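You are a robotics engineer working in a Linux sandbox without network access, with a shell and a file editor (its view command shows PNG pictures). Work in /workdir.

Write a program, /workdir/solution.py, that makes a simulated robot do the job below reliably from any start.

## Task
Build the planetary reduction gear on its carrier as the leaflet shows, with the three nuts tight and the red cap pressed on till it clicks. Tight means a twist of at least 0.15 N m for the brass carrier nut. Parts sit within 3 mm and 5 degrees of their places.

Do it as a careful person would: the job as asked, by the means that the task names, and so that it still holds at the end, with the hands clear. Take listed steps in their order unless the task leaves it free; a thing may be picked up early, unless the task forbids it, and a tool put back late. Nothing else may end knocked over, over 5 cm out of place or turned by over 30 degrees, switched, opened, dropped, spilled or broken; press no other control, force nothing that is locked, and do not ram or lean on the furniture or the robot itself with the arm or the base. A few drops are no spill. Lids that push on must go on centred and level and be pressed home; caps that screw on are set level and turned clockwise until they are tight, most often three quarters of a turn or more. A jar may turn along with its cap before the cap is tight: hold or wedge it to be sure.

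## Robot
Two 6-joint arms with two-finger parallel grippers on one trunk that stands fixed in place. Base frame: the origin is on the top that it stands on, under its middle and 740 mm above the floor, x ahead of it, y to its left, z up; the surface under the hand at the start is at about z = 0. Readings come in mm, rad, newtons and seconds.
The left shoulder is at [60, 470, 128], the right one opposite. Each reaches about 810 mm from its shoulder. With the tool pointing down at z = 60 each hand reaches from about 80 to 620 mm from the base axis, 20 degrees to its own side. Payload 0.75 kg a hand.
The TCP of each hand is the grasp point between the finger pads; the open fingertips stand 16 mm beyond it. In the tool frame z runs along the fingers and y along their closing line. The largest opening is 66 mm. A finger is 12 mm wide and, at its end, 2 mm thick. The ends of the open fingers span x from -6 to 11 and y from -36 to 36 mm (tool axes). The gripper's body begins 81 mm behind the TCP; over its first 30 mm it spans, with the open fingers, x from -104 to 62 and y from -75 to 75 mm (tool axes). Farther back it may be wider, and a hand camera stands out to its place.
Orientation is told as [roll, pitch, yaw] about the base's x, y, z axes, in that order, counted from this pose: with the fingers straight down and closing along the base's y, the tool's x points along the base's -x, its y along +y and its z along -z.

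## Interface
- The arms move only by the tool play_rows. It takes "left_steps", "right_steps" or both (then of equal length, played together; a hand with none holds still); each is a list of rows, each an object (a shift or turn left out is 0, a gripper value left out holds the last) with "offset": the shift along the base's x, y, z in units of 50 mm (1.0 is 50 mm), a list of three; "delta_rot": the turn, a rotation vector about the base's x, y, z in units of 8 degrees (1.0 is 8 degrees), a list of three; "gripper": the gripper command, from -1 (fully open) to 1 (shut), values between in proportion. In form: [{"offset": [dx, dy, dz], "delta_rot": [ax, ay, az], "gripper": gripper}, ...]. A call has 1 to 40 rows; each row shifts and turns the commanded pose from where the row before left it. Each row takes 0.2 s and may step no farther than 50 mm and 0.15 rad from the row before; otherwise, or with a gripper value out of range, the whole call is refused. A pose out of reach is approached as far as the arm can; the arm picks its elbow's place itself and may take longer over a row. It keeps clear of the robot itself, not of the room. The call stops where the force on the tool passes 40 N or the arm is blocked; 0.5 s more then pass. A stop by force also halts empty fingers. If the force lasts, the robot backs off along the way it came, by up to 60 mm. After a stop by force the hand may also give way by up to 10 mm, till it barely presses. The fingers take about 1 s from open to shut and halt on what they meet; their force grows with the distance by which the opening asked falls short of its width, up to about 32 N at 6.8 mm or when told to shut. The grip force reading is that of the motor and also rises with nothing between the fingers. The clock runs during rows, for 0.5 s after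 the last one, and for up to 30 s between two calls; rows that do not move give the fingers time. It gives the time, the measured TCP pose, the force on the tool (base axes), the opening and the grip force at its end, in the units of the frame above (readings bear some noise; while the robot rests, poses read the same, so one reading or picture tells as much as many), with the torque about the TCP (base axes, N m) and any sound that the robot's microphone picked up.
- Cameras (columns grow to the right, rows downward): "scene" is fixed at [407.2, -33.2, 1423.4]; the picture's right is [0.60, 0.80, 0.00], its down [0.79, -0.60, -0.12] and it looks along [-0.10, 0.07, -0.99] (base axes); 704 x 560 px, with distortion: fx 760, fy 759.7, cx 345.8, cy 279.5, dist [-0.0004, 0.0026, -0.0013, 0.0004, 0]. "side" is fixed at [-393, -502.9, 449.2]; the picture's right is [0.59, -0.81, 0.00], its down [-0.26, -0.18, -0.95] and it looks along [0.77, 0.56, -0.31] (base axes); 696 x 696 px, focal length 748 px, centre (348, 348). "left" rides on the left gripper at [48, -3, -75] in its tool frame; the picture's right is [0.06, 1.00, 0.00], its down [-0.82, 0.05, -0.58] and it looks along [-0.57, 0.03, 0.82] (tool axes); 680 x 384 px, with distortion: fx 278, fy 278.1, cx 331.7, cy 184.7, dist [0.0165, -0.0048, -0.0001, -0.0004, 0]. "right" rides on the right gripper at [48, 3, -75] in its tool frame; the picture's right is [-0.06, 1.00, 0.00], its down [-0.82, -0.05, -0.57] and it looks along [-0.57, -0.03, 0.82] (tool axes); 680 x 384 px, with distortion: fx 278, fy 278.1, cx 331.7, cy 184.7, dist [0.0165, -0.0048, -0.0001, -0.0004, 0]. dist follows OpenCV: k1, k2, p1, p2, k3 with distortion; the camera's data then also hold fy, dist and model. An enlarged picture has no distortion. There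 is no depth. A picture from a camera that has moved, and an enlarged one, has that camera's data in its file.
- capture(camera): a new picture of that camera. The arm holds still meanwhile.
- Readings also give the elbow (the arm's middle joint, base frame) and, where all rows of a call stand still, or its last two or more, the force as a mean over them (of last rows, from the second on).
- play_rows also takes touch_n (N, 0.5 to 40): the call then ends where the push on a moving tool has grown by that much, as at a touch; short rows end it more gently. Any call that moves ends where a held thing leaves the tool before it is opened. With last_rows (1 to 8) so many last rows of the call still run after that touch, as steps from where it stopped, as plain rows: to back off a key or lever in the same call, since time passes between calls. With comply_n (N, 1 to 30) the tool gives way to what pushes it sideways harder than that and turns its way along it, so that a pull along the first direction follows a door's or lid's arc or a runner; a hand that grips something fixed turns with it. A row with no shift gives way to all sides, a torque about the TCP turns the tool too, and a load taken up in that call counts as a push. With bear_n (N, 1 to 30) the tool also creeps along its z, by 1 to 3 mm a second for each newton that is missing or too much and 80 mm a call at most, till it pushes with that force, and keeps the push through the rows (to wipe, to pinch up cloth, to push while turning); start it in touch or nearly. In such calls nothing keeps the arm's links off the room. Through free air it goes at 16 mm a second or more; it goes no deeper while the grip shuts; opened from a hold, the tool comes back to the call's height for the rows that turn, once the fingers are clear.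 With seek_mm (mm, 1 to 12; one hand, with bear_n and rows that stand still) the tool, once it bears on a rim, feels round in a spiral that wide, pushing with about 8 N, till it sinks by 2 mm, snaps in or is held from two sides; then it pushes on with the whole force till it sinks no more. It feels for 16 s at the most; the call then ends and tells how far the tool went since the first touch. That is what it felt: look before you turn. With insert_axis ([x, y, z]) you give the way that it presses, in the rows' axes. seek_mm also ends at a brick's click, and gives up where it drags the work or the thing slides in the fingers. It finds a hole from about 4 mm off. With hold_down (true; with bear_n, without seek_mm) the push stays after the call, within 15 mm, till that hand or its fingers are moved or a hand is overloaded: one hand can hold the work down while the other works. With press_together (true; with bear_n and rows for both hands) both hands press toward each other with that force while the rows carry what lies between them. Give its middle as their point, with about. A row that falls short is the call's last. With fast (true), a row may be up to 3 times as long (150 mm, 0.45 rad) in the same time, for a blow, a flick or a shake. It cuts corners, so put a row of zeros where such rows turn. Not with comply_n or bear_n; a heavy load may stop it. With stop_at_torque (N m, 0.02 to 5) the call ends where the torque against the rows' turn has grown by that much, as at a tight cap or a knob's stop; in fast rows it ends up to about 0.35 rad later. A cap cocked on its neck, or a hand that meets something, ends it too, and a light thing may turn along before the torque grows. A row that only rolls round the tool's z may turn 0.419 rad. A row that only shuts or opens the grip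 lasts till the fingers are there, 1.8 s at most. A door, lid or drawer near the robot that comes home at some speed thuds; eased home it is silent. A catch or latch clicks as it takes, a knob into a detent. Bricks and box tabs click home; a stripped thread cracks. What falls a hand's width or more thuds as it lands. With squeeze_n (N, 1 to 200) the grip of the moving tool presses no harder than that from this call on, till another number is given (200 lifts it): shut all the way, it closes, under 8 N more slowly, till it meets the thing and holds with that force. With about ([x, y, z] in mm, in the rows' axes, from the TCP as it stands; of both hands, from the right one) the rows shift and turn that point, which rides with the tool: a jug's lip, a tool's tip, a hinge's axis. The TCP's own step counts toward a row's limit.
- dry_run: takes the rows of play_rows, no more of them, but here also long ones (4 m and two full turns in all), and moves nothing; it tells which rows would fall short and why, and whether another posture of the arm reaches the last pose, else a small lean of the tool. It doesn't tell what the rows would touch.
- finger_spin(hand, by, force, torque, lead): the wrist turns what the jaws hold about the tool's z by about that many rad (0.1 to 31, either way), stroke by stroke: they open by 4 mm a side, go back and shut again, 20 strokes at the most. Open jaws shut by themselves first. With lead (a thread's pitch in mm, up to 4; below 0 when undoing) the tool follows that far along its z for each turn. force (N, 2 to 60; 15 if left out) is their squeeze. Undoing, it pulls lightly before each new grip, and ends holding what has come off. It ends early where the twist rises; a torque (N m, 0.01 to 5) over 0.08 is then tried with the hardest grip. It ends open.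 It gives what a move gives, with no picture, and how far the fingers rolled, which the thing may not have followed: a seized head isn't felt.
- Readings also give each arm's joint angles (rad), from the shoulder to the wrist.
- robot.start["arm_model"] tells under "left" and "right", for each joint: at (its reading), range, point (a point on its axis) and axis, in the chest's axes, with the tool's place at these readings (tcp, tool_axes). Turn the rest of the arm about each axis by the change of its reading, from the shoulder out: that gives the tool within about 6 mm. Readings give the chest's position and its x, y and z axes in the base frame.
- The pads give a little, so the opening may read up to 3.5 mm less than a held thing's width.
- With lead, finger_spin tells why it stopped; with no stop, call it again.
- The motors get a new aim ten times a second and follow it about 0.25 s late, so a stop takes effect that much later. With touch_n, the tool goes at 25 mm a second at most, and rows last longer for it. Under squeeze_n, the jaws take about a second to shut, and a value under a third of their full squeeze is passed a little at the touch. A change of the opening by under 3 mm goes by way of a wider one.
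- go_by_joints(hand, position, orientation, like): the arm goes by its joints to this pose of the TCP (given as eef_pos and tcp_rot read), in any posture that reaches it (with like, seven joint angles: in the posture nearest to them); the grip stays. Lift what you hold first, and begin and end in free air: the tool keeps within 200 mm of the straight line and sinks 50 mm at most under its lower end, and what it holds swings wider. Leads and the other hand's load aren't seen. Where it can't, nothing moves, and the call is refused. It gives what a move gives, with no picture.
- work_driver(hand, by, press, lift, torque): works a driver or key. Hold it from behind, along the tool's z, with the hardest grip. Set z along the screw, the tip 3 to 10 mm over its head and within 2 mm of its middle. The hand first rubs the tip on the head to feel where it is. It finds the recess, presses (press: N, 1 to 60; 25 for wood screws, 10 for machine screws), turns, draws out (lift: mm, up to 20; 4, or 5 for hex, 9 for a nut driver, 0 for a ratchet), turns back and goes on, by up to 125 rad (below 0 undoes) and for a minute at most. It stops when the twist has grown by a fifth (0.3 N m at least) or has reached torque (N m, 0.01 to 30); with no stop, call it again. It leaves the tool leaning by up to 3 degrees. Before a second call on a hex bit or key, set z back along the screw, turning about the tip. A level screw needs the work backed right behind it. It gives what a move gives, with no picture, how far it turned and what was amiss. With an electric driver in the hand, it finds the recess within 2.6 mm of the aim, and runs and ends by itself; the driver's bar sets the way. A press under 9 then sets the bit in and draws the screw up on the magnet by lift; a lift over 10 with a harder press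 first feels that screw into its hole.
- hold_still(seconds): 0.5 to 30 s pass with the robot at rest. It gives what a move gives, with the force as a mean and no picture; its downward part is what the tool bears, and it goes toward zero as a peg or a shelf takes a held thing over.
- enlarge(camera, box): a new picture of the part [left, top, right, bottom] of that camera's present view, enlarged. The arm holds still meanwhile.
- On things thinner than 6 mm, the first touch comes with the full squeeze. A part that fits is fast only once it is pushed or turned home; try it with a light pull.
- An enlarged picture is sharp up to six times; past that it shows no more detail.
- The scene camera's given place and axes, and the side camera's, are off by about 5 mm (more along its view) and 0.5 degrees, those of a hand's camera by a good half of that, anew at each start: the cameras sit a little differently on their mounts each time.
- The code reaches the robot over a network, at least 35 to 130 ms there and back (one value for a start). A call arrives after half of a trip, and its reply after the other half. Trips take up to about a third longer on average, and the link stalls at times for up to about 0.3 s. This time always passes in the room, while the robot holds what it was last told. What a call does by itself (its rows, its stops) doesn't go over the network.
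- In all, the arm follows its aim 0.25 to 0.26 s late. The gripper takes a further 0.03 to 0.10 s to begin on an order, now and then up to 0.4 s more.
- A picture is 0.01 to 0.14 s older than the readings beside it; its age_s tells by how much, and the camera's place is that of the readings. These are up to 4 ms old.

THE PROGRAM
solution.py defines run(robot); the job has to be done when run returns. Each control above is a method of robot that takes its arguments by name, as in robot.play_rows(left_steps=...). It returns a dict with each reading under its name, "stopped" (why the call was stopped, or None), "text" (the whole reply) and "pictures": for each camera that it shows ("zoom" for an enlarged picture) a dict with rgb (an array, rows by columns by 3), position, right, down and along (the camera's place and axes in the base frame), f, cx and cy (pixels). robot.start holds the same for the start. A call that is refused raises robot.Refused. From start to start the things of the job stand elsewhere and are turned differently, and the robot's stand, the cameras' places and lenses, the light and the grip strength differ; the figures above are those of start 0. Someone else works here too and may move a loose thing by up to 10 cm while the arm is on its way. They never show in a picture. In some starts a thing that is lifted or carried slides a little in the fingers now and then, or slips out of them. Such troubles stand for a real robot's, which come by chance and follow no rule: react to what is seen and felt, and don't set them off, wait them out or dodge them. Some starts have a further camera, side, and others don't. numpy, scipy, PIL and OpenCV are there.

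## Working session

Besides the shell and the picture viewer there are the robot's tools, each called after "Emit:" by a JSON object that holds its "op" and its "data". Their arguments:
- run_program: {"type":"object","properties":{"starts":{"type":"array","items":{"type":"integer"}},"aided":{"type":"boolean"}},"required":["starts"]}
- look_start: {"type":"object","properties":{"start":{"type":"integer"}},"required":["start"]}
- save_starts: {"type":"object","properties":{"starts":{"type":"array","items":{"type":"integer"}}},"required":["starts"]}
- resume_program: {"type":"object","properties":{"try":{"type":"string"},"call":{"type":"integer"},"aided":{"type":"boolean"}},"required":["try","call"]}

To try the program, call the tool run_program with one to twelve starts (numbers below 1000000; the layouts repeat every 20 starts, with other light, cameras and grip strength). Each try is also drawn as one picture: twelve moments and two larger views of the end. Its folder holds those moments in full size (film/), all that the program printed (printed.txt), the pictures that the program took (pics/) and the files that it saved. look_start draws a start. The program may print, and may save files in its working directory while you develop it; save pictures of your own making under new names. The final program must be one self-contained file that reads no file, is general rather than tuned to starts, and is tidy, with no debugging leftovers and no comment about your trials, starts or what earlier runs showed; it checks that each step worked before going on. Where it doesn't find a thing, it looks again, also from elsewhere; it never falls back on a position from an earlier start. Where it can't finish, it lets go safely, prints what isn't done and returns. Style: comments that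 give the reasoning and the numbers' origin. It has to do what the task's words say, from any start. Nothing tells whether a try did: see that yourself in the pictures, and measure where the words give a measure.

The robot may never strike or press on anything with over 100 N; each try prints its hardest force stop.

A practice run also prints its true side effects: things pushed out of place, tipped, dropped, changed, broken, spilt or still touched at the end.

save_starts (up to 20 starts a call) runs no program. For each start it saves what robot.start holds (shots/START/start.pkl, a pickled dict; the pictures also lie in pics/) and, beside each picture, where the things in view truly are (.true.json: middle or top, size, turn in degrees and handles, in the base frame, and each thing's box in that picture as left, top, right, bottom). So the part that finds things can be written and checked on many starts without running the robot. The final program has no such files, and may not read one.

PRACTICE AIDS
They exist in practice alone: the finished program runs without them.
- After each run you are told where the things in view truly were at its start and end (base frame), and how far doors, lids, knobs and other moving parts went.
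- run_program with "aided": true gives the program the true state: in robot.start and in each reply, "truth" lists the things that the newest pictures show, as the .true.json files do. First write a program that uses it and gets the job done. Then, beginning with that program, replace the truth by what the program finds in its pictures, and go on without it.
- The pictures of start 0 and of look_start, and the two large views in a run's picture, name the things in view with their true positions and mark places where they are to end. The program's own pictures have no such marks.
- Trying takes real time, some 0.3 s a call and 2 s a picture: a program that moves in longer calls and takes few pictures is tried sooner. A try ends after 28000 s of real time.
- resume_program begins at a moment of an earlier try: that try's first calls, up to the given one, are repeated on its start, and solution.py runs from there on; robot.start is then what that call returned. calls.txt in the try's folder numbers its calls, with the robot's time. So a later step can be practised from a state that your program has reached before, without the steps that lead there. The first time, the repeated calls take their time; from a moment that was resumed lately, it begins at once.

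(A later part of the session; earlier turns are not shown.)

```bash
cd /workdir; cat src/i_work.py
```

```text
# --------------------------------------------------------------------------------------------
# Handwork: taking, setting down, fitting, tightening and pressing, each with its check
# --------------------------------------------------------------------------------------------

def on_axis(view, kind, T, height=0.2, tilt=0.005):
    """Fits a part that sits on a pin, stud or shaft at about T."""
    doubt = spread((0.6, 0.6, height), (tilt, tilt, 0.1))
    fits = [view.fit(kind.shape, inv(view.T) @ spun, doubt, 5 + 30 * tilt) for spun in spins(kind, T)]
    return Sighting(kind, view, max(fits, key=lambda fit: fit.score))


def look_at_carrier(bench, arm, centre, size):
    """A picture that is placed by the carrier in it, and what takes the true frame to the arm's own.
    The gears that show in it are measured anew, as fitting one part may turn the others."""
    view = look(arm, centre, size)
    hide(view, bench, arm, CARRIER)
    fit = view.fit(CARRIER, inv(view.T) @ bench.carrier, spread(0.6, 0.0015), 4)
    drift = view.T @ fit.T @ inv(bench.carrier) if fit.score > 0.3 else np.eye(4)
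    DEV.note('  carrier', 'v%d' % view.n, fit.score, fit.share, step_between(bench.carrier, view.T @ fit.T) * (1, 1, 1, 57, 57, 57)); DEV.mark(view, 'carrier', view.T @ fit.T, '%.2f' % fit.score)  #dev
    view.T = inv(drift) @ view.T
    DEV.anchor(view)  #dev
    for gear in bench.seated(SUN, PLANET) if not bench.seated(ANNULUS) else []:
        hide(view, bench, arm, gear)
        seen = on_axis(view, gear.kind, gear.T)
        DEV.note('  gear', gear.kind.name, seen.score, seen.share, step_between(gear.T, seen.T) * (1, 1, 1, 57, 57, 57))  #dev
        if seen.score > 0.45 and seen.share > 0.3:
            gear.T = pose((*seen.T[:2, 3], gear.T[2, 3]), about_z(heading(seen.T[:, 0])))
            DEV.mark(view, gear.kind.name, gear.T)  #dev
    hide(view, bench, arm)
    return view, drift


def held_fit(view, arm):
    """The best account of the part in the fingers, and its merit. It may have slid or swung between
    them, but not across them; what matches far from its last place is more likely the background."""
    kind, fits = arm.held, []
    for swing in (0, 0.25, -0.25, 0.5, -0.5):
        from_tips = pose(R=about_y(swing)) @ pose(-TIP) @ arm.hold
        doubt = spread((2.5, 1, 2.5), (0.03, 0.1, 0.03), from_tips) + spread(0, (0, 0, 0.1))
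        spun = spins(kind, inv(arm.mount) @ pose(TIP) @ from_tips, True)
        slides = [(*view.slide(kind.shape, T, 7 * view.f / T[2, 3], 3), T) for T in spun]
        starts = [shifted(view, T, shift) for _, shift, T in sorted(slides, key=lambda slide: -slide[0])[:3]]
        for T in [view.fit(kind.shape, T, doubt, 8).T for T in starts] + [spun[len(spun) // 2]]:
            fit = view.fit(kind.shape, T, doubt, 4)
            shift = apply(arm.mount @ fit.T, kind.middle) - apply(pose(TIP) @ from_tips, kind.middle)
            fits.append((fit.quality - 0.2 * abs(swing) - 0.012 * np.linalg.norm(shift * (1, 2.5, 1)), fit))
        merit, fit = max(fits, key=lambda found: found[0])
        if merit > 0.5:
            break
    return merit, fit


def check_hold(bench, arm):
    """Measures how the part sits in the fingers."""
    kind = arm.held
    if not arm.has_it:
        raise Setback(f'the {kind.name} is not in the fingers')
    view = look(arm, apply(arm.tool() @ arm.hold, kind.middle), 26 + max(2 * kind.radius, kind.height))
    hide(view, bench)
    if kind is CAP:
        view.keep_red()
    merit, fit = held_fit(view, arm)
    DEV.note('  hold', 'v%d' % view.n, kind.name, fit.score, fit.weakest, merit, step_between(arm.hold, arm.mount @ fit.T) * (1, 1, 1, 57, 57, 57)); DEV.mark(view, kind.name, view.T @ fit.T, 'hold %.2f' % fit.score)  #dev
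    if merit > 0.18:
        arm.hold = arm.mount @ fit.T


def pick_up(bench, part, arm, G, hold):
    """Takes a loose part, if a last look finds it much as it was planned."""
    kind = part.kind
    with bench.trying(G):
        bench.travel(arm, lookout(bench, part, G), WIDEST)
    view = look(arm, part.middle, 40 + max(2 * kind.radius, kind.height))
    bench.parts.remove(part)
    hide(view, bench)
    seen = identify(bench, view, [kind], part.middle, expected=part.T)
    if seen is None or seen.quality < 0.55:
        seen = identify(bench, view, [kind] + rivals(kind), part.middle, expected=part.T)
    if seen is None or seen.kind is not kind or bench.is_mirage(seen):
        bench.lost.append((kind, part.middle))
        raise Setback(f'the {kind.name} is no longer where it was')
    part = bench.enter(kind, seen.T)

    def change(other, other_hold):
        step, alike = step_between(G, other), other_hold[:3, 2] @ hold[:3, 2] > 0.995
        return 8 * step[3:] @ step[3:] if alike and np.linalg.norm(step[3:]) < 0.45 and np.linalg.norm(step[:3]) < 25 else np.inf

    cost, grasp = best_grasp(bench, [part], [arm], change)
    if grasp is None:
        raise Setback(f'the {kind.name} lies otherwise than it seemed')
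    G, hold, opening = grasp[2:]
    DEV.note('grasp', arm.side, kind.name, cost, opening, 'tilt', math.acos(-G[2, 2]) / DEG, 'slant', math.atan2(hold[0, 2], -hold[2, 2]) / DEG, arm.solve(G))  #dev
    above = moved(G, upward(G) * (arm.tool()[2, 3] - G[2, 3] - 5) / upward(G)[2])
    with bench.trying(G):
        arm.move(above, 15, opening=opening)
        arm.move(moved(G, 8 * upward(G)), 12)
        arm.settle(G, 1.2, 2)
        arm.grip(0)
        DEV.note('  shut', arm.width, arm.miss(G))  #dev
        if arm.width < 3:
            bench.misses.append(part)
        if not -6 < arm.width - kind.span(hold) < 4:
            raise Setback(f'the fingers did not close on the {kind.name}')
    bench.parts.remove(part)
    if kind in PEGGED and abs(part.T[2, 3] - PEG_TOP) < 3:
        bench.pegs.append(Ring(part.T, 0, 0.72 * kind.radius, BOARD_TOP - PEG_TOP, 0))
    # Closing centres the part between the fingers, whatever the arm's own error is.
    error = inv(arm.tool()) @ G
    arm.held, arm.hold = kind, moved(error, -apply(error, TIP)[1] * Y) @ hold
    arm.bear(kind.weight)
    arm.move(moved(arm.tool(), 16 * upward(G)), 8)


def let_go(bench, arm, opening=None):
    """Opens the fingers, no wider than they have to, and rises clear."""
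    arm.relax()
    arm.grip(opening or (arm.held.span(arm.hold) if arm.held else arm.width) + 6)
    arm.held = None
    rise(bench, arm)


def rise(bench, arm):
    G = arm.tool()
    top = raised(G, DISC_TOP + 54 if bench.over_carrier(G[:3, 3], 25) else 54)
    if top[2, 3] > G[2, 3] + 1:
        arm.move(moved(G, (top[2, 3] - G[2, 3]) / upward(G)[2] * upward(G)), 12)


def set_down(bench, arm, T, level):
    """Leaves the part on a clear spot, for another grasp or the other hand."""
    kind = arm.held
    G, lift = placing(kind, T, arm.hold, level + 0.5)
    with bench.trying(G):
        bench.travel(arm, moved(G, (lift + 14) * Z))
        check_hold(bench, arm)
        axis = arm.tool()[:3, :3] @ arm.hold[:3, 2]
        T = pose(T[:3, 3], align(axis, T[:3, 2]) @ arm.tool()[:3, :3] @ arm.hold[:3, :3])
        planned, (G, lift) = G, placing(kind, T, arm.hold, level + 0.5)
        if np.linalg.norm(step_between(planned, G)[3:]) > 0.2:
            raise Setback(f'the {kind.name} has swung in the fingers')
        arm.move(moved(G, (lift + 5) * Z), 8)
        arm.move(moved(G, (lift or -1.2) * Z), 4, free=False)
        DEV.note('set down', arm.side, T[:3, 3], T[:3, 2], lift, arm.miss(G))  #dev
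        if arm.miss(G)[2] > lift + 3 + 0.3 * kind.weight:
            raise Setback(f'something is under the {kind.name}')
    bench.enter(kind, moved(T, arm.miss(G) * (1, 1, 0)))
    let_go(bench, arm)


def wiggle(arm, G, size):
    """Two small circles, with a twist to and fro that lets teeth and holes find each other."""
    T, path = G @ arm.hold, []
    for angle in np.linspace(0, 4 * np.pi, 17)[1:]:
        reach = size * min(angle / np.pi, (4 * np.pi - angle) / 1.5, 1)
        twist = 1.3 * reach / arm.held.radius * math.sin(1.5 * angle) * (arm.held in (PLANET, ANNULUS, COVER))
        path.append(arm.solve(moved(T, polar(reach, angle)) @ pose(R=about_z(twist)) @ inv(arm.hold)))
    arm.follow(path, free=False)


def lower(arm, G, catches, lift):
    """Lets the part down in stages that end just past each place where it may catch. The arm
    gives by 1 mm to the newton, so a part that catches is only touched. Tells whether it got down."""
    end = lift or -1.2
    stages = [height - 3.5 for height in catches]
    stages += list(np.linspace(stages[-1], end, int((stages[-1] - end) / 12) + 2)[1:])
    for stage in stages:
        for size in (0, 2, 3, 4):
            if size:
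                wiggle(arm, moved(G, (arm.miss(G)[2] - 3.5) * Z), size)
            arm.move(moved(G, stage * Z), 5, free=False)
            DEV.note('  stage', stage, size, arm.miss(moved(G, stage * Z)))  #dev
            if arm.miss(G)[2] < max(stage, 0) + 2:
                break
        else:
            return False
    return True


def insert(bench, arm, seat, T):
    """Brings the part in the hand into its seat and lets go."""
    kind, catch = seat.kind, seat.catches[0]
    planned = T @ inv(arm.hold)
    hover = catch + (22 if kind is PIN else 11)  # nearer, the hole behind a pin would pass for its end
    bench.travel(arm, moved(planned, hover * Z))
    for listener in bench.arms:
        listener.heard = ''
    DEV.note('insert', arm.side, kind.name, 'tilt', math.acos(-planned[2, 2]) / DEG, arm.q, arm.miss(moved(planned, hover * Z)))  #dev
    for _ in range(3):
        check_hold(bench, arm)
        _, drift = look_at_carrier(bench, arm, (bench.carrier[:3, 3] + T[:3, 3]) / 2 + 20 * Z, 120)
        T = min(seat.poses(bench), key=lambda other: np.linalg.norm(step_between(planned @ arm.hold, other)[3:]))
        G, lift = placing(kind, drift @ T, arm.hold, seat.floor)
        if np.linalg.norm(step_between(planned, G)[3:]) > 0.25 or not np.isfinite(arm.strain(G)):
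            raise Setback(f'the {kind.name} has turned in the fingers')
        arm.settle(moved(G, (catch + 3.5) * Z), 0.7)
        home = lower(arm, G, seat.catches, lift)
        if home and kind in (SUN, PLANET, ANNULUS, COVER):  # these can tip in the fingers if they catch
            check_hold(bench, arm)
            off = step_between(drift @ T, arm.tool() @ arm.hold)
            home = off[2] + np.hypot(*off[3:5]) * kind.radius / 2 < 3.5
            DEV.note('  home', home, off * (1, 1, 1, 57, 57, 57))  #dev
        if home:
            return T
        arm.move(moved(G, hover * Z), 6)
    bench.spurned.append(planned)
    raise Setback(f'the {kind.name} does not go into its place')


def over_seat(bench, arm, seat, T):
    """What a picture shows of a part that should be at T, or has stuck above it."""
    kind = seat.kind
    view, _ = look_at_carrier(bench, arm, apply(T, kind.middle), 80 + 1.3 * kind.radius)
    if kind is CAP:
        view.keep_red()
    found = [on_axis(view, kind, T, 2, 0.03)]
    if found[0].score < 0.55:
        found += [on_axis(view, kind, moved(T, height * Z), 2, 0.12) for height in np.arange(3, seat.catches[0] + 5, 4)]
    seen = max(found, key=lambda s: s.score - 0.12 * (s is not found[0]))
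    DEV.note('confirm', 'v%d' % view.n, kind.name, seen.score, seen.share, len(found), step_between(T, seen.T) * (1, 1, 1, 57, 57, 57)); DEV.mark(view, kind.name, seen.T, 'seated %.2f' % seen.score)  #dev
    return seen


def confirm(bench, arm, seat, T):
    """Enters a part that has left the fingers over its seat: as seated only if it is seen to be.
    A doubt is settled by a second look from another side."""
    def stuck(seen):
        off = step_between(T, seen.T)
        return off[2] > 3 or np.hypot(*off[3:5]) > (10 if kind is CAP else 6) * DEG  # the press rights a cap

    kind, seen = seat.kind, over_seat(bench, arm, seat, T)
    if seen.score < 0.45 or stuck(seen):
        yaw = heading(arm.tool()[:3, :3] @ -X)
        aside = vantage(bench, bench.fitter, seen.middle, 170, (yaw + 1.5, yaw - 1.5, yaw + 3))
        if aside is not None:
            part = bench.enter(kind, seen.T)
            bench.travel(bench.fitter, aside, WIDEST)
            bench.parts.remove(part)
            seen = max(seen, over_seat(bench, bench.fitter, seat, T), key=lambda s: s.score)
    if seen.score < 0.33:
        bench.lost.append((kind, T[:3, 3]))
        raise Setback(f'the {kind.name} is not in its place')
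    if stuck(seen):
        bench.enter(kind, seen.T)
        raise Setback(f'the {kind.name} has stuck on its way down')
    seen = on_axis(seen.view, kind, T)
    return bench.enter(kind, pose((*seen.T[:2, 3], T[2, 3]), about_z(heading(seen.T[:, 0]))), seat)


def shut_pose(bench, point, part):
    """The easiest pose that has the shut fingertips at a point, pointing down."""
    arm, solids = bench.fitter, bench.solids(without=part)
    poses = [pose(point - R @ TIP, R) for R in (about_z(k * 30 * DEG) @ DOWN for k in range(12))]
    return min(poses, key=lambda G: effort(bench, arm, G) + crowding(solids, G, 0) + abs(arm.solve(G)[5] - arm.q[5]))


def view_gears(bench):
    """A free view of the whole gear train."""
    centre = bench.carrier[:3, 3] + 20 * Z
    T = vantage(bench, bench.fitter, centre, 190, (0, -0.8, 0.8))
    if T is None:
        raise Setback('the gears cannot be seen from above')
    bench.travel(bench.fitter, T, WIDEST)
    return look_at_carrier(bench, bench.fitter, centre, 150)[0]


def centre_annulus(bench, annulus):
    """It has play enough to end nearly 3 mm off its place. The shut fingers push it back."""
    arm, place = bench.fitter, Ring(bench.carrier, 0, ANNULUS.radius, 0, 19.5)
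    for give in (1, 1.8, 2.6):  # the arm gives way before the annulus slides
        offset = (annulus.middle - bench.carrier[:3, 3]) * (1, 1, 0)
        DEV.note('  annulus off', offset)  #dev
        if np.linalg.norm(offset) < CENTRED:
            return
        G = shut_pose(bench, bench.carrier[:3, 3] + 79 * unit(offset) + 14 * Z, annulus)
        gap = place.distance(apply(G, finger_points(0, (0, 3, 5)))).min()
        bench.travel(arm, moved(G, 25 * Z))
        arm.grip(0)
        arm.move(G, 8)
        arm.move(moved(G, -(gap + give) * unit(offset)), 3, free=False)
        DEV.note('  pushed', gap, give, arm.miss(moved(G, -gap * unit(offset))))  #dev
        arm.move(G, 6, free=False)
        rise(bench, arm)
        seen = on_axis(view_gears(bench), ANNULUS, moved(annulus.T, -offset / 2))
        DEV.note('  annulus', 'v%d' % seen.view.n, seen.score, seen.share); DEV.mark(seen.view, 'annulus', seen.T)  #dev
        if seen.score > 0.45:
            annulus.T = pose((*seen.T[:2, 3], annulus.T[2, 3]), about_z(heading(seen.T[:, 0])))


CENTRED = 1.6
LEAD = 1.25 / (2 * np.pi)  # of the studs' thread, in mm to the rad
NUT_SEAT = 28.5            # the cover's top face, over the disc
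TWIST = 0.22               # N m: well over the 0.15 that is asked, and less than makes the fingers walk off
NUT_OPENING = 33.0         # the fingers turn back clear of the nut, and of the shaft beside it
WRIST = 2.75               # how far the last joint is turned either way; it ends at 3.05


def stroke(arm, T, motion, *arguments):
    """Turns the nut at T by a motion of the arm. Gives its new pose, and whether the twist rose."""
    start, met = arm.q[5], False
    try:
        motion(*arguments, stop_at_torque=TWIST)
    except Setback as setback:
        met = 'torque' in str(setback)
        if not met:
            raise
    turned = arm.q[5] - start
    DEV.note('  stroke', T[2, 3] - DISC_TOP, turned, met, arm.reply[arm.side + '_wrist_torque'], arm.width, arm.miss(T))  #dev
    return pose(T[:3, 3] - turned * LEAD * Z, about_z(-turned) @ T[:3, :3]), met


def start_thread(arm, T):
    """A first turn with a light push, while the nut is still held level. Gives its new pose."""
    T = pose(T[:3, 3], about_z(heading((arm.tool() @ arm.hold)[:, 0])))
    with contextlib.suppress(Setback):  # it may have caught all the same, so it must not be lifted
        arm.bear(-2)
        arm.follow([arm.q], free=False)
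        T, _ = stroke(arm, T, arm.roll, WRIST - arm.q[5], 0)
    return T


def take_nut(arm, nut, point, spin):
    """Sets the open fingers round a nut, with this point of the tool on its axis and the wrist near
    spin. Their tips stay 3 mm over the cover's hub."""
    turns = [about_z(heading(nut.T[:, 0]) + k * 60 * DEG) @ DOWN for k in range(6)]
    G = min((pose(nut.T[:3, 3] + 12.5 * Z - R @ point, R) for R in turns), key=lambda G: abs(arm.solve(G)[5] - spin))
    if abs(arm.solve(G)[5] - arm.q[5]) > 0.05 or arm.width < NUT_OPENING - 3:
        arm.roll(arm.solve(G)[5] - arm.q[5], NUT_OPENING)
    if np.linalg.norm(arm.miss(G) * (1, 1, 0.6)) > 1.2:
        arm.settle(G, 1.3, 2)


def see_nut(bench, arm, nut):
    """Measures a nut on its stud. Counting the turns tells its height better, unless it has slipped."""
    view = look(arm, nut.middle, 48)
    hide(view, bench, but=nut)
    for height in nut.T[2, 3], *(DISC_TOP + np.linspace(NUT_SEAT, THREAD_START, 4)):
        seen = on_axis(view, NUT, pose((*nut.T[:2, 3], height), nut.T[:3, :3]), 1, 0.01)
        DEV.note('  nut', 'v%d' % view.n, seen.score, apply(inv(bench.carrier), seen.T[:3, 3]), nut.T[2, 3] - DISC_TOP); DEV.mark(view, 'nut', seen.T, '%.2f' % seen.score)  #dev
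        if seen.score > 0.5:
            slipped = abs(seen.T[2, 3] - nut.T[2, 3]) > 0.9
            nut.T = pose((*seen.T[:2, 3], (seen if slipped else nut).T[2, 3]), about_z(heading(seen.T[:, 0])))
            return


def tighten(bench, nut):
    """Spins a nut down by the wrist alone till it nears the cover, then twists it slowly. It is
    tight when it sits on the cover and a fresh grip meets the full twist almost at once."""
    arm, seat, met = bench.fitter, DISC_TOP + NUT_SEAT, False
    if np.linalg.norm(arm.miss(nut.T)[:2]) > 5:
        above = [raised(pose(nut.T[:3, 3], about_z(yaw) @ DOWN), DISC_TOP + 62) for yaw in range(6)]
        bench.travel(arm, min(above, key=lambda G: abs(arm.solve(G)[5])), NUT_OPENING)
    for _ in range(20):
        free = (nut.T[2, 3] - seat - 0.2) / LEAD
        if free > 1 and not met:
            take_nut(arm, nut, TIP * Z, 0.35 - WRIST)
            nut.T, met = stroke(arm, nut.T, arm.roll, min(free, WRIST - arm.q[5]), 0)
            continue
        arm.relax()
        take_nut(arm, nut, TIP, min(arm.q[5], 0.5))
        see_nut(bench, arm, nut)
        if nut.T[2, 3] > DISC_TOP + THREAD_START - 1.5:
            nut.seat = None
            raise Setback('the nut has not caught on the thread')
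        met = False
        if nut.T[2, 3] < seat + 1.3:
            take_nut(arm, nut, TIP, arm.q[5])
            arm.grip(0)
            if arm.width < NUT.width - 6:
                nut.seat = None
                raise Setback('the nut is not on its stud')
            start = arm.q[5]
            nut.T, met = stroke(arm, nut.T, arm.twist, 1.6)
            nut.T[2, 3] = max(nut.T[2, 3], seat)
            if met and arm.q[5] - start < 0.7:
                return let_go(bench, arm, NUT_OPENING)
    raise Setback('the nut does not get tight')


def press_home(bench, cap):
    """Presses on the cap with shut fingers, a little harder each time, till it clicks."""
    arm, G = bench.fitter, shut_pose(bench, apply(cap.T, CAP.height * Z), cap)
    bench.travel(arm, moved(G, 14 * Z))
    arm.grip(0)
    arm.settle(moved(G, 3 * Z), 1.5, 2)
    arm.move(moved(G, -1.5 * Z), 4, free=False)
    touch = arm.solve(G)
    for force in (8, 14, 19, 24, 29):  # it clicks at about 14 N
        arm.bear(-force)
        arm.follow([touch] * 2, free=False)
        DEV.note('  press', force, arm.miss(G), arm.reply[arm.side + '_contact_force'], arm.heard)  #dev
        if clicked(bench):
            break
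    arm.relax()
    rise(bench, arm)
    if not clicked(bench):
        cap.seat = None
        raise Setback('the cap has not clicked')


def clicked(bench):
    return any(sound in arm.heard for arm in bench.arms for sound in ('snap', 'click'))
```

```bash
cd /workdir; cat src/j_job.py src/dev.py; sed -n 180,215p src/g_find.py
```

```text
# --------------------------------------------------------------------------------------------
# The job, step by step as on the leaflet
# --------------------------------------------------------------------------------------------

def recover(bench):
    """After a setback: gets the hand clear, and finds what has fallen or been moved."""
    arm = bench.active
    if arm.held and not arm.has_it:
        bench.lost.append((arm.held, apply(arm.tool(), TIP)))
        arm.held = None
    if arm.held:
        arm.bear(arm.held.weight)
        rise(bench, arm)
    else:
        let_go(bench, arm)
    while bench.lost and not arm.held:
        kind, near = bench.lost.pop()
        search(bench, kind, near)


def persist(bench, step, *arguments, tries=6):
    """Does a step, and after each setback tries it again."""
    for attempt in range(tries):
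        try:
            if attempt:
                recover(bench)
            return step(bench, *arguments)
        except (Setback, ValueError, cv2.error) as setback:  # a fit that breaks down may work on a new picture
            print(f'Setback: {setback}')
            if not isinstance(setback, Setback): import traceback; DEV.note('BUG', traceback.format_exc())  #dev
            DEV.note('SETBACK', setback)  #dev
            last = setback
    raise Trouble(last)


def fit_part(bench, seat):
    """Brings a part to its seat, by way of as many spots as it needs."""
    kind, arm = seat.kind, bench.active
    for _ in range(6):
        if not arm.held:
            if not any(part.kind is kind and not part.seat for part in bench.parts):
                search(bench, kind)
            part, arm, G, hold = plan(bench, seat)
            pick_up(bench, part, arm, G, hold)
        _, put = best_put(bench, arm, seat, arm.hold, clear_spots(bench, arm, kind))
        if put is None:
            raise Trouble(f'there is nowhere to put the {kind.name}')
        T, level = put
        if level is not None:
            set_down(bench, arm, T, level)
            continue
        try:
            T = insert(bench, arm, seat, T)
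        except Setback:
            # A part that slips out right over its seat may well have slid home.
            if arm.has_it or np.linalg.norm(((arm.tool() @ arm.hold) - T)[:2, 3]) > 5:
                raise
            arm.held = None
        else:
            if kind is NUT:
                T = start_thread(arm, T)
        let_go(bench, arm, NUT_OPENING if kind is NUT else None)
        return confirm(bench, arm, seat, T)
    raise Setback(f'the {kind.name} cannot be turned upright')


def do_step(bench, seat):
    """One part of the leaflet, from wherever an earlier try has left it."""
    part = next((part for part in bench.parts if part.seat is seat), None) or fit_part(bench, seat)
    if seat.kind is ANNULUS:
        centre_annulus(bench, part)
    if seat.kind is NUT:
        tighten(bench, part)
    if seat.kind is CAP and not clicked(bench):
        press_home(bench, part)


def check_kit(bench):
    find_leaflet(bench)
    take_stock(bench, tiles(bench))
    for kind in bench.missing():
        if kind is not SOCKET:
            search(bench, kind)
            break


def build(bench, done):
    for seat in LEAFLET[len(done):]:
        DEV.step(bench, done)  #dev
        if seat.kind is ANNULUS:  # it has to meet all three planets at once
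            persist(bench, view_gears)
        persist(bench, do_step, seat, tries=10)
        done.append(seat)


def clear_hands(bench):
    """Puts down whatever is still held, and takes both arms out of the way."""
    arm = bench.active
    if arm.held:
        seat = Seat(arm.held, (0, 0, 0), 0, ())
        _, put = best_put(bench, arm, seat, arm.hold, clear_spots(bench, arm, arm.held), False)
        if put:
            set_down(bench, arm, *put)
    for arm in bench.arms:
        bench.park(arm)


def run(robot):
    robot = DEV.begin(robot)  #dev
    bench, done = Bench([Arm(robot, side) for side in ('left', 'right')]), []
    try:
        persist(bench, get_bearings, tries=2)
        persist(bench, check_kit, tries=3)
        build(bench, done)
        print('The gear is built: the three nuts are tight and the cap has clicked.')
    except Trouble as trouble:
        print(f'Stopped: {trouble}. Not done: ' + ', '.join(seat.kind.name for seat in LEAFLET[len(done):]))
    try:
        persist(bench, clear_hands, tries=3)
    except Trouble as trouble:
        print(f'The hands are not clear: {trouble}')
    DEV.end()  #dev


# ---- development only ----
import pickle as _pk, time as _tm
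np.set_printoptions(precision=2, suppress=True, linewidth=220)
class _Rec:
    """Wraps the robot and records every call, with pictures."""
    def __init__(s, robot):
        s._r = robot; s.start = robot.start; s.Refused = robot.Refused; s.n = 0; s.tag = ''; s.clock = robot.start['clock']
        s.f = open('log.pkl', 'wb'); s._put('start', {}, robot.start)
    def _put(s, name, kw, r):
        d = {a: b for a, b in r.items() if a != 'pictures'}
        d['pictures'] = {c: {a: (b if a != 'rgb' else cv2.imencode('.jpg', b[..., ::-1], [cv2.IMWRITE_JPEG_QUALITY, 97, cv2.IMWRITE_JPEG_SAMPLING_FACTOR, cv2.IMWRITE_JPEG_SAMPLING_FACTOR_444])[1]) for a, b in p.items()} for c, p in r.get('pictures', {}).items()}
        _pk.dump({'n': s.n, 'call': name, 'kw': kw, 'r': d, 'tag': s.tag, 'wall': _tm.time(), 'cpu': _tm.process_time()}, s.f); s.f.flush()
        s.clock = r.get('clock', s.clock)
    def __getattr__(s, name):
        fn = getattr(s._r, name)
        def call(**kw):
            r = fn(**kw); s.n += 1; s._put(name, kw, r)
            if name == 'dry_run': DEV.note('  dry', r['text'][:150] if 'short' in r['text'] else 'ok')
            if r.get('stopped'): DEV.note('STOPPED', r['stopped'])
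            for l in r.get('text', '').split('\n'):
                if 'heard' in l: DEV.note('SOUND', l[l.index('heard'):][:60])
            return r
        return call
class _Dev:
    robot = None; out = None
    def begin(s, robot):
        s.robot = _Rec(robot); s.out = open('out.txt', 'w', buffering=1); s.meta = open('views.pkl', 'wb'); s.t0 = _tm.time(); return s.robot
    def note(s, *a):
        a = [round(float(x), 2) if isinstance(x, (float, np.floating)) else x for x in a]
        if s.out: print(s.robot.n, *a, file=s.out)
        elif getattr(s, 'loud', 0): print(*a)
    def view(s, view, arm):
        if s.out: view.n = s.robot.n; _pk.dump(('view', view.n, view.T, arm.side, arm.mount, arm.width), s.meta); s.meta.flush()
    def anchor(s, view):
        if s.out: _pk.dump(('anchor', view.n, view.T), s.meta)
    def step(s, bench, done):
        s.note('==== step', len(done), LEAFLET[len(done)].kind.name, 'clock', s.robot.clock, 'wall', round(_tm.time() - s.t0), 'cpu', round(_tm.process_time()))
        s.robot.tag = '%d %s' % (len(done), LEAFLET[len(done)].kind.name)
        P = lambda L: [(p.kind.name, p.T, LEAFLET.index(p.seat) if p.seat else None) for p in L]
        arms = [{k: v for k, v in a.__dict__.items() if k not in ('robot', 'reply', 'held', 'shunned')} for a in bench.arms]
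        _pk.dump(dict(n=s.robot.n, done=len(done), arms=arms, carrier=bench.carrier, leaflet=(bench.leaflet, bench.leaflet_width), parts=P(bench.parts), sockets=P(bench.sockets), pegs=[r.__dict__ for r in bench.pegs], active=bench.arms.index(bench.active)), open('state%02d.pkl' % len(done), 'wb'))
    def restore(s, robot, path):
        st = _pk.load(open(path, 'rb')); K = {k.name: k for k in KIT}; arms = []
        for d in st['arms']:
            a = Arm.__new__(Arm); a.__dict__.update(d); a.robot = robot; a.held = None; a.shunned = Ring(pose(a.shoulder * (1, 1, 0)), 0, 117, -50, 75); arms.append(a)
        b = Bench(arms); b.carrier = st['carrier']; b.leaflet, b.leaflet_width = st.get('leaflet', (b.leaflet, b.leaflet_width)); b.active = arms[st['active']]
        for name, T, seated in st['parts'] + st['sockets']: b.enter(K[name], T, None if seated is None or seated is False else LEAFLET[seated])
        for d in st['pegs']: r = Ring.__new__(Ring); r.__dict__.update(d); b.pegs.append(r)
        return b, LEAFLET[:st['done']]
    def end(s):
        s.note('==== end clock', s.robot.clock, 'wall', round(_tm.time() - s.t0), 'cpu', round(_tm.process_time())); print('calls', s.robot.n, 'clock', s.robot.clock, 'wall', round(_tm.time() - s.t0))
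    def mark(s, view, name, T, text=''):
        if s.out: _pk.dump(('mark', view.n, name, inv(view.T) @ T, text), s.meta); s.meta.flush()
    def found(s, view, tag, found):
        d = lambda f: '%s %s t%d q%.2f s%.2f w%.1f' % (f.kind.name, np.round(f.middle, 1), math.acos(np.clip(f.T[2, 2], -1, 1)) / DEG, f.quality, f.score, f.worth)
        rest = [f for f in found[1:] if f.kind is not found[0].kind or abs(f.T[:3, 2] @ found[0].T[:3, 2]) < .9 or f.T[2, 2] * found[0].T[2, 2] < -.5 or abs(f.middle[2] - found[0].middle[2]) > 4]
        s.note(tag, 'v%d' % view.n, ' | '.join(d(f) for f in found[:1] + rest[:1]))
        if found: s.mark(view, found[0].kind.name, found[0].T, '%s %.2f' % (tag, found[0].quality))
DEV = _Dev()
            fresh = [s for kind in kinds for s in candidates(bench, view, kind, [point], reach, oddness)]
            found = sorted(found + [s for s in fresh if not overlaps(bench, s)], key=lambda s: -s.worth)
    DEV.found(view, 'identify', found)  #dev
    if not found:
        return None
    # A polished pin mirrors the board, and so hides much of its outline.
    needed = 0.3 if found[0].kind is PIN else 0.4
    as_expected = expected is not None and found[0].kind is kinds[0] and np.linalg.norm(found[0].middle - point) < 4
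    return found[0] if found[0].quality > needed - 0.07 * as_expected else None


def hide(view, bench, arm=None, but=None):
    """Tells a picture what of the assembly, and of this arm's load, can hide a thing from it."""
    things = [(part.kind.shape, part.T) for part in bench.seated() if part is not but]
    things += [(CARRIER, bench.carrier)] * int(but is not CARRIER)
    view.hiders = [(shape, inv(view.T) @ T) for shape, T in things]
    if arm and arm.held:
        view.hiders.append((arm.held.shape, inv(arm.mount) @ arm.hold))


def cover_up(view, kind, T):
    """Keeps the edges of a part that is accounted for out of further searches."""
    C = inv(view.T) @ T
    if apply(C, kind.points)[:, 2].min() > 20:
        mask = view.silhouette(apply(C, kind.points), 3)
        if kind is ANNULUS:
            gap = [view.silhouette(apply(C, circle(53, z))) for z in (0, 19)]
            mask &= ~(gap[0] & gap[1])
        view.ignore(mask)


def mute_board(bench, view):
    (x0, y0), (x1, y1) = bench.BOARD
    board = Shape().block([(x0, y0), (x1, y0), (x1, y1), (x0, y1)], 0, BOARD_TOP, 150)
    view.mute(board, bench.ground, int(2.5 * view.scale(view.place(view.size / 2, 0))))
```

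```bash
cd /workdir; cat src/a_base.py src/c_parts.py src/e_bench.py
```

```text
import contextlib
import functools
import heapq
import math

import cv2
import numpy as np
from scipy.spatial.transform import Rotation

cv2.setNumThreads(1)
X, Y, Z = np.eye(3)
DEG = np.pi / 180


class Setback(Exception):
    """A step went wrong in a way that another try may mend."""


class Shortfall(Setback):
    """The robot cut a move short to keep clear of itself."""


class Trouble(Exception):
    """Something that the program can't get past."""


# --------------------------------------------------------------------------------------------
# Poses: 4 x 4 matrices, mm and rad
# --------------------------------------------------------------------------------------------

def turn(vector):
    return cv2.Rodrigues(np.asarray(vector, float))[0]


def about_z(a):
    c, s = math.cos(a), math.sin(a)
    return np.array([[c, -s, 0], [s, c, 0], [0, 0, 1]])


def about_y(a):
    c, s = math.cos(a), math.sin(a)
    return np.array([[c, 0, s], [0, 1, 0], [-s, 0, c]])


def turn_vector(R):
    return Rotation.from_matrix(R).as_rotvec()


def pose(p=(0, 0, 0), R=None):
    T = np.eye(4)
    T[:3, 3] = p
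    if R is not None:
        T[:3, :3] = R
    return T


def inv(T):
    return pose(-T[:3, :3].T @ T[:3, 3], T[:3, :3].T)


def apply(T, points):
    return np.asarray(points, float) @ T[:3, :3].T + T[:3, 3]


def nudged(T, step):
    """T shifted and turned by six numbers in its own axes."""
    return T @ pose(step[:3], turn(step[3:]))


def step_between(A, B):
    D = inv(A) @ B
    return np.r_[D[:3, 3], turn_vector(D[:3, :3])]


def carried(T):
    """Takes a small step of a frame to the step of a frame that rides on it at T."""
    back = T[:3, :3].T
    return np.block([[back, back @ np.cross(np.eye(3), T[:3, 3]).T], [np.zeros((3, 3)), back]])


def between(A, B, share):
    return nudged(A, share * step_between(A, B))


def moved(T, shift):
    """T shifted in the base's axes."""
    return pose(T[:3, 3] + shift, T[:3, :3])


def unit(v):
    return np.asarray(v, float) / max(np.linalg.norm(v), 1e-9)


def wrap(a, period=2 * np.pi):
    return (a + period / 2) % period - period / 2


def polar(radius, angle, z=0.0):
    return np.array([radius * np.cos(angle), radius * np.sin(angle), z])


def circle(radius, z):
    return np.array([polar(radius, a, z) for a in np.linspace(0, 2 * np.pi, 12 + int(radius / 2), endpoint=False)])


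def heading(v):
    return float(np.arctan2(v[1], v[0]))


def align(a, b):
    """The smallest turn that takes direction a to direction b."""
    axis = np.cross(a, b)
    return turn(unit(axis) * np.arctan2(np.linalg.norm(axis), np.dot(a, b)))


# --------------------------------------------------------------------------------------------
# The kit. Sizes are measured in close-ups. Each part has z along its axis, from its underside.
# --------------------------------------------------------------------------------------------

SIDE = (np.pi / 2, np.pi / 2)  # an edge that shows only with the outer wall
BOARD_TOP, PEG_TOP, DISC_TOP = 12.0, 21.0, 41.0
ORBIT = 40.5                   # pins and studs stand on this circle: module 2.25, 20 + 16 teeth
PINS = [polar(ORBIT, k * 120 * DEG) for k in range(3)]
STUDS = [polar(ORBIT, (60 + k * 120) * DEG) for k in range(3)]


def carrier_shape():
    """z counts from the top of the disc."""
    shape = Shape().ring(65.74, 0).ring(65.74, -13.56, weight=0.3).solid(65.74, -13.56, 0)
    shape.tube(6.93, 0, 48.33, 1.13, foot=False)
    for pin, stud in zip(PINS, STUDS):
        shape.ring(6.58, 0, pin)
        shape.rod(7.45, 0, 19.57, stud).ring(7.45, 19.57, stud).solid(7.45, 0, 19.57, stud)
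        shape.rod(3.94, 19.57, 41.47, stud).ring(3.02, 42.39, stud).solid(3.94, 19.57, 41.47, stud)
    corners = [(1, 1), (-1, 1), (-1, -1), (1, -1)]
    for (a, b), (c, d) in zip(corners, corners[1:] + corners[:1]):
        shape.line((59.66 * a, 59.66 * b, -19.68), (59.66 * c, 59.66 * d, -19.68), 40)
        shape.ring(4.64, -19.68, (52.11 * a, 52.11 * b))
    return shape


def planet_shape():
    shape = Shape().teeth(16, 16, [(15.0, 1.75), (17.95, 1.0), (19.7, 0.35)])
    shape.ring(10.19, 16, slopes=(0, -0.8)).ring(9.7, 0.5, weight=0.5, slopes=(-1.57, -1.57))
    return shape.solid(17, 0, 15.5, holes=[(0, 0, 9.7)])


def sun_shape():
    shape = Shape().teeth(20, 16, [(19.5, 1.77), (22.0, 1.13), (24.25, 0.45)])
    return shape.tube(14, 16, 34.2, 1.2, bore=7.5, bore_bevel=1.2, foot=False).solid(21.5, 0, 15.5, holes=[(0, 0, 7.5)])


def annulus_shape():
    shape = Shape().teeth(52, 19, [(61.37, 2.17), (58.71, 1.19), (56.63, 0.72)])
    return shape.ring(65.56, 19).ring(65.7, 0, weight=0.3, slopes=SIDE).solid(65.5, 0, 18.7, holes=[(0, 0, 58.5)])


def cover_shape():
    shape = Shape().ring(53.2, 9).ring(53.4, 0.4, weight=0.5, slopes=SIDE).ring(20.1, 18.2).ring(15.43, 18.2)
    for pin, stud in zip(PINS, STUDS):
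        shape.ring(7.5, 9, pin, 2).ring(5.64, 9, stud, 2)
    holes = [(0, 0, 15)] + [(*at[:2], 7) for at in PINS] + [(*at[:2], 5.1) for at in STUDS]
    return shape.solid(53.2, 0.4, 9, holes=holes).solid(20.1, 9, 18, holes=holes[:1])


def nut_shape():
    """Fingers bear fully on it along its y, which runs through two of the corners that show."""
    shape = Shape()
    for k in range(6):
        a, b = (30 + k * 60) * DEG, (90 + k * 60) * DEG
        wall, last = polar(1, a + 30 * DEG), polar(1, a - 30 * DEG)
        shape.line(polar(10.2, a, 20), polar(10.2, b, 20), 8, (Z, Z))
        shape.line(polar(10.95, a, 19.4), polar(10.95, b, 19.4), 8, (wall, wall), 0.5)
        shape.line(polar(10.85, a, 2.5), polar(10.85, a, 19.4), 10, (last, wall), 0.6)
    shape.ring(4.93, 20, slopes=(0, 0)).ring(11.4, 1.6, weight=0.6, slopes=(0, 1.57))
    shape.ring(10.9, 0, slopes=(2.2, np.pi)).ring(5.5, 0, slopes=(np.pi, np.pi))
    return shape.solid(9.5, 2, 19.9, holes=[(0, 0, 4.3)]).solid(11, 0.1, 1.6, holes=[(0, 0, 4.3)])


def cap_shape():
    """A bevelled lid on a bevelled tube."""
    shape = Shape().tube(11.5, 0, 12.6, 0.7).ring(11.5, 9, weight=0.5, slopes=SIDE)
    return shape.ring(8.0, 0, slopes=(np.pi, np.pi)).ring(7.3, 0.7, slopes=(np.pi, np.pi))


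class Kind:
    """rings: its body as (inner radius, outer radius, bottom, top).
    hold: the width that the fingers take, how high their tips are then, and how far (rad) they
    may slant across the part when it is fitted.
    turns: how many teeth or sides it has, 0 if it is round.
    weight: in N, where it is enough to bend the arm."""

    def __init__(self, name, shape, rings, hold, turns=0, reversible=True, weight=0.0):
        self.name, self.shape, self.rings = name, shape, rings
        self.width, self.hold_height, self.slant = hold
        self.turns, self.reversible, self.weight = turns, reversible, weight
        self.radius, self.height = max(ring[1] for ring in rings), max(ring[3] for ring in rings)
        self.middle = self.height / 2 * Z
        self.points = np.vstack([circle(outer, z) for _, outer, z0, z1 in rings for z in (z0, z1)])

    def span(self, hold):
        """Its width between the fingers, with this pose in the tool's axes."""
        return self.height if abs(hold[1, 2]) > 0.7 else self.width


CARRIER = carrier_shape()
PIN = Kind('pin', Shape().tube(6, 0, 36, 1.5), [(0, 6, 0, 36)], (12, 23, 0.5))
WASHER = Kind('washer', Shape().tube(13.5, 0, 3, 0.8, bore=6.55, bore_bevel=0.8), [(6.5, 13.5, 0, 3)], (27, -1.2, 0.5))
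THRUST = Kind('thrust ring', Shape().tube(17.5, 0, 3, 0.8, bore=7.55, bore_bevel=0.8), [(7.5, 17.5, 0, 3)], (35, -1.2, 0.5))
CAGE = Kind('cage', Shape().tube(9.17, 0, 16.1, 0.6, bore=6.5, bore_bevel=0.6), [(6.5, 9.2, 0, 16.1)], (18.4, 7, 0.5))
SUN = Kind('sun', sun_shape(), [(7.5, 24.5, 0, 16), (7.5, 14, 16, 34.2)], (28, 21, 0.5), 20, False, 1.7)
PLANET = Kind('planet', planet_shape(), [(9.7, 20, 0, 16)], (39.6, 7, 0.33), 16, True, 0.9)
ANNULUS = Kind('annulus', annulus_shape(), [(56.5, 65.7, 0, 19)], (9.2, 6, 0.17), 52, True, 4.3)
COVER = Kind('cover', cover_shape(), [(15, 53.5, 0, 9), (15, 20.5, 9, 18.2)], (41, 11.5, 0.5), 3, False, 5.5)
NUT = Kind('nut', nut_shape(), [(4, 11.2, 0, 20)], (20, 10, 0), 6, False)
CAP = Kind('cap', cap_shape(), [(0, 11.5, 0, 12.6)], (23, 4, 0.33), 0, False)
# The board has three empty wooden sockets, and pegs that lift the flat parts.
SOCKET = Kind('socket', Shape().ring(12, 10).ring(6.7, 10).ring(12, 0, weight=0.5, slopes=SIDE).solid(12, 0, 10, holes=[(0, 0, 6.7)]),
              [(6.7, 12, 0, 10)], (24, 5, 0))
KIT = {ANNULUS: 1, COVER: 1, SUN: 1, PLANET: 3, THRUST: 1, WASHER: 3, NUT: 3, CAP: 1, CAGE: 3, PIN: 3, SOCKET: 3}
PEGGED = (WASHER, THRUST, COVER)


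# --------------------------------------------------------------------------------------------
# Room to move: the hand is a cloud of points, everything else is made of rings and boxes
# --------------------------------------------------------------------------------------------

def lattice(xs, ys, zs):
    return np.array([(x, y, z) for x in xs for y in ys for z in zs], float)


def finger_points(opening, heights):
    """Points round both fingers at these heights over their tips. They taper to 10 x 1.5 mm."""
    one = np.vstack([lattice(np.linspace(-1.7 - 0.352 * s, 8.4 + 0.189 * s, 3 if s < 20 else 4),
                             opening / 2 + np.array([0.096 * s, 1.5 + 0.479 * min(s, 55)]), [16 - s]) for s in heights])
    return np.array([one, one * (1, -1, 1)])


# The fingers' rail, the camera, the bracket opposite it and the wrist, each with some mm to spare
BODY = np.vstack([lattice((-34, 0, 30), np.linspace(-82, 82, 9), (-66,)),
                  lattice((40, 54, 68), (-18, 0, 18), (-66, -95)),
                  lattice((-64,), (-36, -12, 12, 36), (-98,)), lattice((-88, -110), (-36, -12, 12, 36), (-104,)),
                  lattice((-126,), (-36, 0, 36), (-135,)), lattice((-45, 45), (-45, 0, 45), (-140, -200))])


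@functools.lru_cache(64)
def hand_points(opening):
    return np.vstack([*finger_points(opening, (0, 3, 7, 12, 18, 25, 33, 43, 55, 68)), BODY])


class Ring:
    def __init__(self, T, inner, outer, z0, z1):
        self.back, self.size = inv(T), (inner, outer, z0, z1)
        self.middle, self.span = apply(T, (0, 0, (z0 + z1) / 2)), math.hypot(outer, (z1 - z0) / 2)
        self.top = T[2, 3] + z1

    def distance(self, points):
        P, (inner, outer, z0, z1) = apply(self.back, points), self.size
        r = np.hypot(P[..., 0], P[..., 1])
        side = np.maximum(r - outer, inner - r) if inner else r - outer
        end = np.maximum(P[..., 2] - z1, z0 - P[..., 2])
        return np.where((side > 0) & (end > 0), np.hypot(side, end), np.maximum(side, end))


class Box:
    def __init__(self, T, low, high):
        self.back, self.low, self.high = inv(T), np.array(low, float), np.array(high, float)
        self.middle, self.span = apply(T, (self.low + self.high) / 2), np.linalg.norm(self.high - self.low) / 2

    def distance(self, points):
        P = apply(self.back, points)
        return np.maximum(P - self.high, self.low - P).max(-1)


def gaps(solids, points):
    """How near each cloud of points comes to each solid: [solid, cloud]."""
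    flat = points.reshape(-1, 3)
    low, high = flat.min(0) - 30, flat.max(0) + 30
    near = [s for s in solids if (s.middle + s.span > low).all() and (s.middle - s.span < high).all()]
    return np.array([s.distance(points).min(-1) for s in near] + [np.full(points.shape[:-2], 30.0)])


class Part:
    def __init__(self, kind, T, seat=None):
        self.kind, self.T, self.seat = kind, T, seat  # seat is None while it is loose

    @property
    def middle(self):
        return apply(self.T, self.kind.middle)

    def solids(self):
        return [Ring(self.T, *size) for size in self.kind.rings]


class Bench:
    """What stands where. The carrier is fixed to the kit's board, so its pose places the rest."""
    BOARD = np.array([(-85.0, -369.5), (213.0, 369.0)])  # opposite corners in the carrier's axes
    LABEL = np.array([(-81.0, 206.0), (-62.0, 355.0)])   # the same for the label that is stuck on it
    LEAN = pose(R=about_y(29 * DEG))                     # of the leaflet on its prop

    def __init__(self, arms):
        self.arms, self.active, self.carrier = arms, arms[0], None
        self.parts, self.sockets, self.pegs = [], [], []
        # The middle of the leaflet's foot in the carrier's axes, and its width: till it is found, all the room behind the board.
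        self.leaflet, self.leaflet_width = pose((self.BOARD[1, 0] + 12) * X), 640
        self.lost = []     # kinds of parts that have gone, and from where
        self.spurned = []  # poses of the tool in which something failed
        self.misses = []   # parts that seemed to be there when the fingers shut on nothing

    @property
    def ground(self):
        """The carrier's axes, down on the table."""
        return self.carrier @ pose(-DISC_TOP * Z)

    @property
    def fitter(self):
        """The arm that is nearer to the carrier."""
        return min(self.arms, key=lambda arm: np.linalg.norm(arm.shoulder - self.carrier[:3, 3]))

    def past_edge(self, point, corners=BOARD):
        """How far (mm) a point lies outside the board."""
        p = apply(inv(self.ground), point)[:2]
        return np.r_[corners[0] - p, p - corners[1]].max()

    def over_carrier(self, point, margin=0):
        return np.linalg.norm((point - self.carrier[:3, 3])[:2]) < 66 + margin

    def within(self, point):
        """Whether a part could lie here: round the board, but not behind the leaflet."""
        x, y, _ = apply(inv(self.ground @ self.leaflet), point)
        return self.past_edge(point) < 200 and not (x > 10 and abs(y) < self.leaflet_width / 2 - 10)

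    def levels(self, point, margin):
        """The heights of the surfaces within this margin of a point."""
        outside = self.past_edge(point)
        board = outside < margin and not self.over_carrier(point, -margin)
        found = [0.0] * int(outside > -margin) + [BOARD_TOP] * int(board)
        if self.over_carrier(point, margin):
            rings = self.posts() + [ring for part in self.seated() for ring in part.solids()]
            tops = [ring.top for ring in rings if ring.distance(np.r_[point[:2], ring.top]) < margin]
            for top in sorted(tops + [DISC_TOP]):
                found += [top] * int(not found or top > found[-1] + 3)
        return found

    def enter(self, kind, T, seat=None):
        part = Part(kind, T, seat)
        (self.sockets if kind is SOCKET else self.parts).append(part)
        return part

    def seated(self, *kinds):
        return [part for part in self.parts if part.seat and (part.kind in kinds or not kinds)]

    def missing(self):
        return [kind for kind, count in KIT.items() if sum(p.kind is kind for p in self.parts + self.sockets) < count]

    @contextlib.contextmanager
    def trying(self, G):
        """After a setback, later plans shy away from this pose of the tool."""
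        try:
            yield
        except Setback:
            self.spurned.append(G)
            raise

    def is_mirage(self, part):
        """Whether the fingers have twice shut on nothing where it seems to be."""
        return sum(miss.kind is part.kind and np.linalg.norm(miss.middle - part.middle) < 8 for miss in self.misses) > 1

    def posts(self):
        """The carrier's shaft, and its three posts with their studs."""
        return [Ring(self.carrier, 0, 7, 0, 48.4)] + [Ring(self.carrier @ pose(stud), 0, radius, 0, top)
                                                     for stud in STUDS for radius, top in ((7.5, 19.6), (4, 42.4))]

    def furniture(self):
        """The table, the board and the carrier; the leaflet; the wall; the table's ends, where other things stand."""
        ground, half, end = self.ground, self.leaflet_width / 2 + 2, self.BOARD[1, 1] + 165
        return [Box(np.eye(4), (-500, -1500, -50), (1500, 1500, 0)),
                Box(ground, (*self.BOARD[0], 0), (*self.BOARD[1], BOARD_TOP)),
                Box(ground, (-60, -60, 0), (60, 60, 21.5)), Box(ground, (-69, -42, 0), (69, 42, 19)),
                Box(ground, (-42, -69, 0), (42, 69, 19)), Ring(self.carrier, 0, 65.8, -20, 0), *self.posts(),
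                Box(ground @ self.leaflet @ self.LEAN, (0, -half, 0), (100, half, 305)), Box(ground, (420, -1500, 0), (1000, 1500, 1000)),
                Box(ground, (-300, end, 0), (420, 1500, 140)), Box(ground, (-300, -1500, 0), (420, -end, 140))]

    def solids(self, arm=None, without=None):
        """All that is in the way, but for one part; given an arm, also the other arm's hand."""
        found = [Ring(np.eye(4), 0, 55, 0, 130), Ring(np.eye(4), 0, 25, 0, 500)]  # the pole between the arms
        for other in self.arms:
            base = pose(other.shoulder * (1, 1, 0))
            found += [Ring(base, 0, 106, 0, 8), Ring(base, 0, 70, 0, 150), Ring(base, 0, 60, 150, 430)]
            if arm not in (None, other):
                found.append(Ring(other.tool(), 0, 130, -300, 20))
        for part in self.parts + self.sockets:
            if part is not without:
                found += part.solids()
        return found + self.pegs + (self.furniture() if self.carrier is not None else [])

    def route(self, arm, goal, opening):
        """Joint readings that rise, cross as low as is safe, and come down to the goal."""
        points = hand_points(max(opening or 0, arm.width))
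        if arm.held:
            points = np.vstack([points, apply(arm.hold, arm.held.points)])
        berth = Ring(pose(arm.shoulder * (1, 1, 0)), 0, 130, 0, 85)  # well outside what the robot shuns
        solids, last, routes = self.solids(arm) + [berth], arm.solve(goal), []
        for height in (58, 78, 100, 125, 160, 210):  # no loose part stands higher than 48 mm
            ends = []
            for T, q in ((arm.tool(), arm.q), (goal, last)):
                rise = height - apply(T, points)[:, 2].min()
                if rise > 1:
                    T = moved(T, rise * Z)
                    for _ in range(30):  # the arm reaches less far higher up
                        if arm.solve(T)[2] < 0.38:
                            T = moved(T, 4 * unit((arm.shoulder - T[:3, 3]) * (1, 1, 0)))
                    q = arm.solve(T)
                ends.append(q)
            across = np.array([apply(arm.tool(ends[0] + share * (ends[1] - ends[0])), points) for share in np.linspace(0, 1, 25)])
            routes.append((min(gaps(solids, across).min(), across[..., 2].min() - 45), ends))
            if routes[-1][0] > 8:
                break
        room, ends = max(routes, key=lambda route: route[0])
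        if room < 8: DEV.note('tight route', room)  #dev
        legs = ((arm.q, ends[0], True, 22), (ends[0], ends[1], False, 32 if arm.held else 46), (ends[1], last, True, 20))
        return [q for leg in legs if np.abs(leg[0] - leg[1]).max() > 1e-4 for q in arm.leg(*leg)] or [last]

    def permits(self, arm, goal, *onward):
        """Whether the robot lets the arm go to a goal, and on from there, with 5 mm to spare."""
        if not arm.near_base(goal[:3, 3]):
            return True
        inward = 5 * unit((arm.shoulder - goal[:3, 3]) * (1, 1, 0))
        path = self.route(arm, moved(goal, inward), WIDEST)[::-4][::-1]
        return arm.would_follow(path + [arm.solve(moved(T, inward)) for T in onward])

    def travel(self, arm, goal, opening=None):
        """Only one arm at a time works over the board."""
        for other in self.arms:
            if other is not arm:
                self.park(other)
        self.active = arm
        try:
            arm.follow(self.route(arm, goal, opening), opening=opening)
        except Shortfall:  # it has gone round its base, and ended somewhat off
            arm.follow(self.route(arm, goal, opening), opening=opening)

    def park(self, arm):
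        side = np.sign(arm.shoulder[1])
        goal = pose((320, 410 * side, 230), about_z(-0.25 * side) @ DOWN)
        if np.linalg.norm(arm.miss(goal)) > 40:
            self.active = arm
            arm.follow(self.route(arm, goal, None))
```

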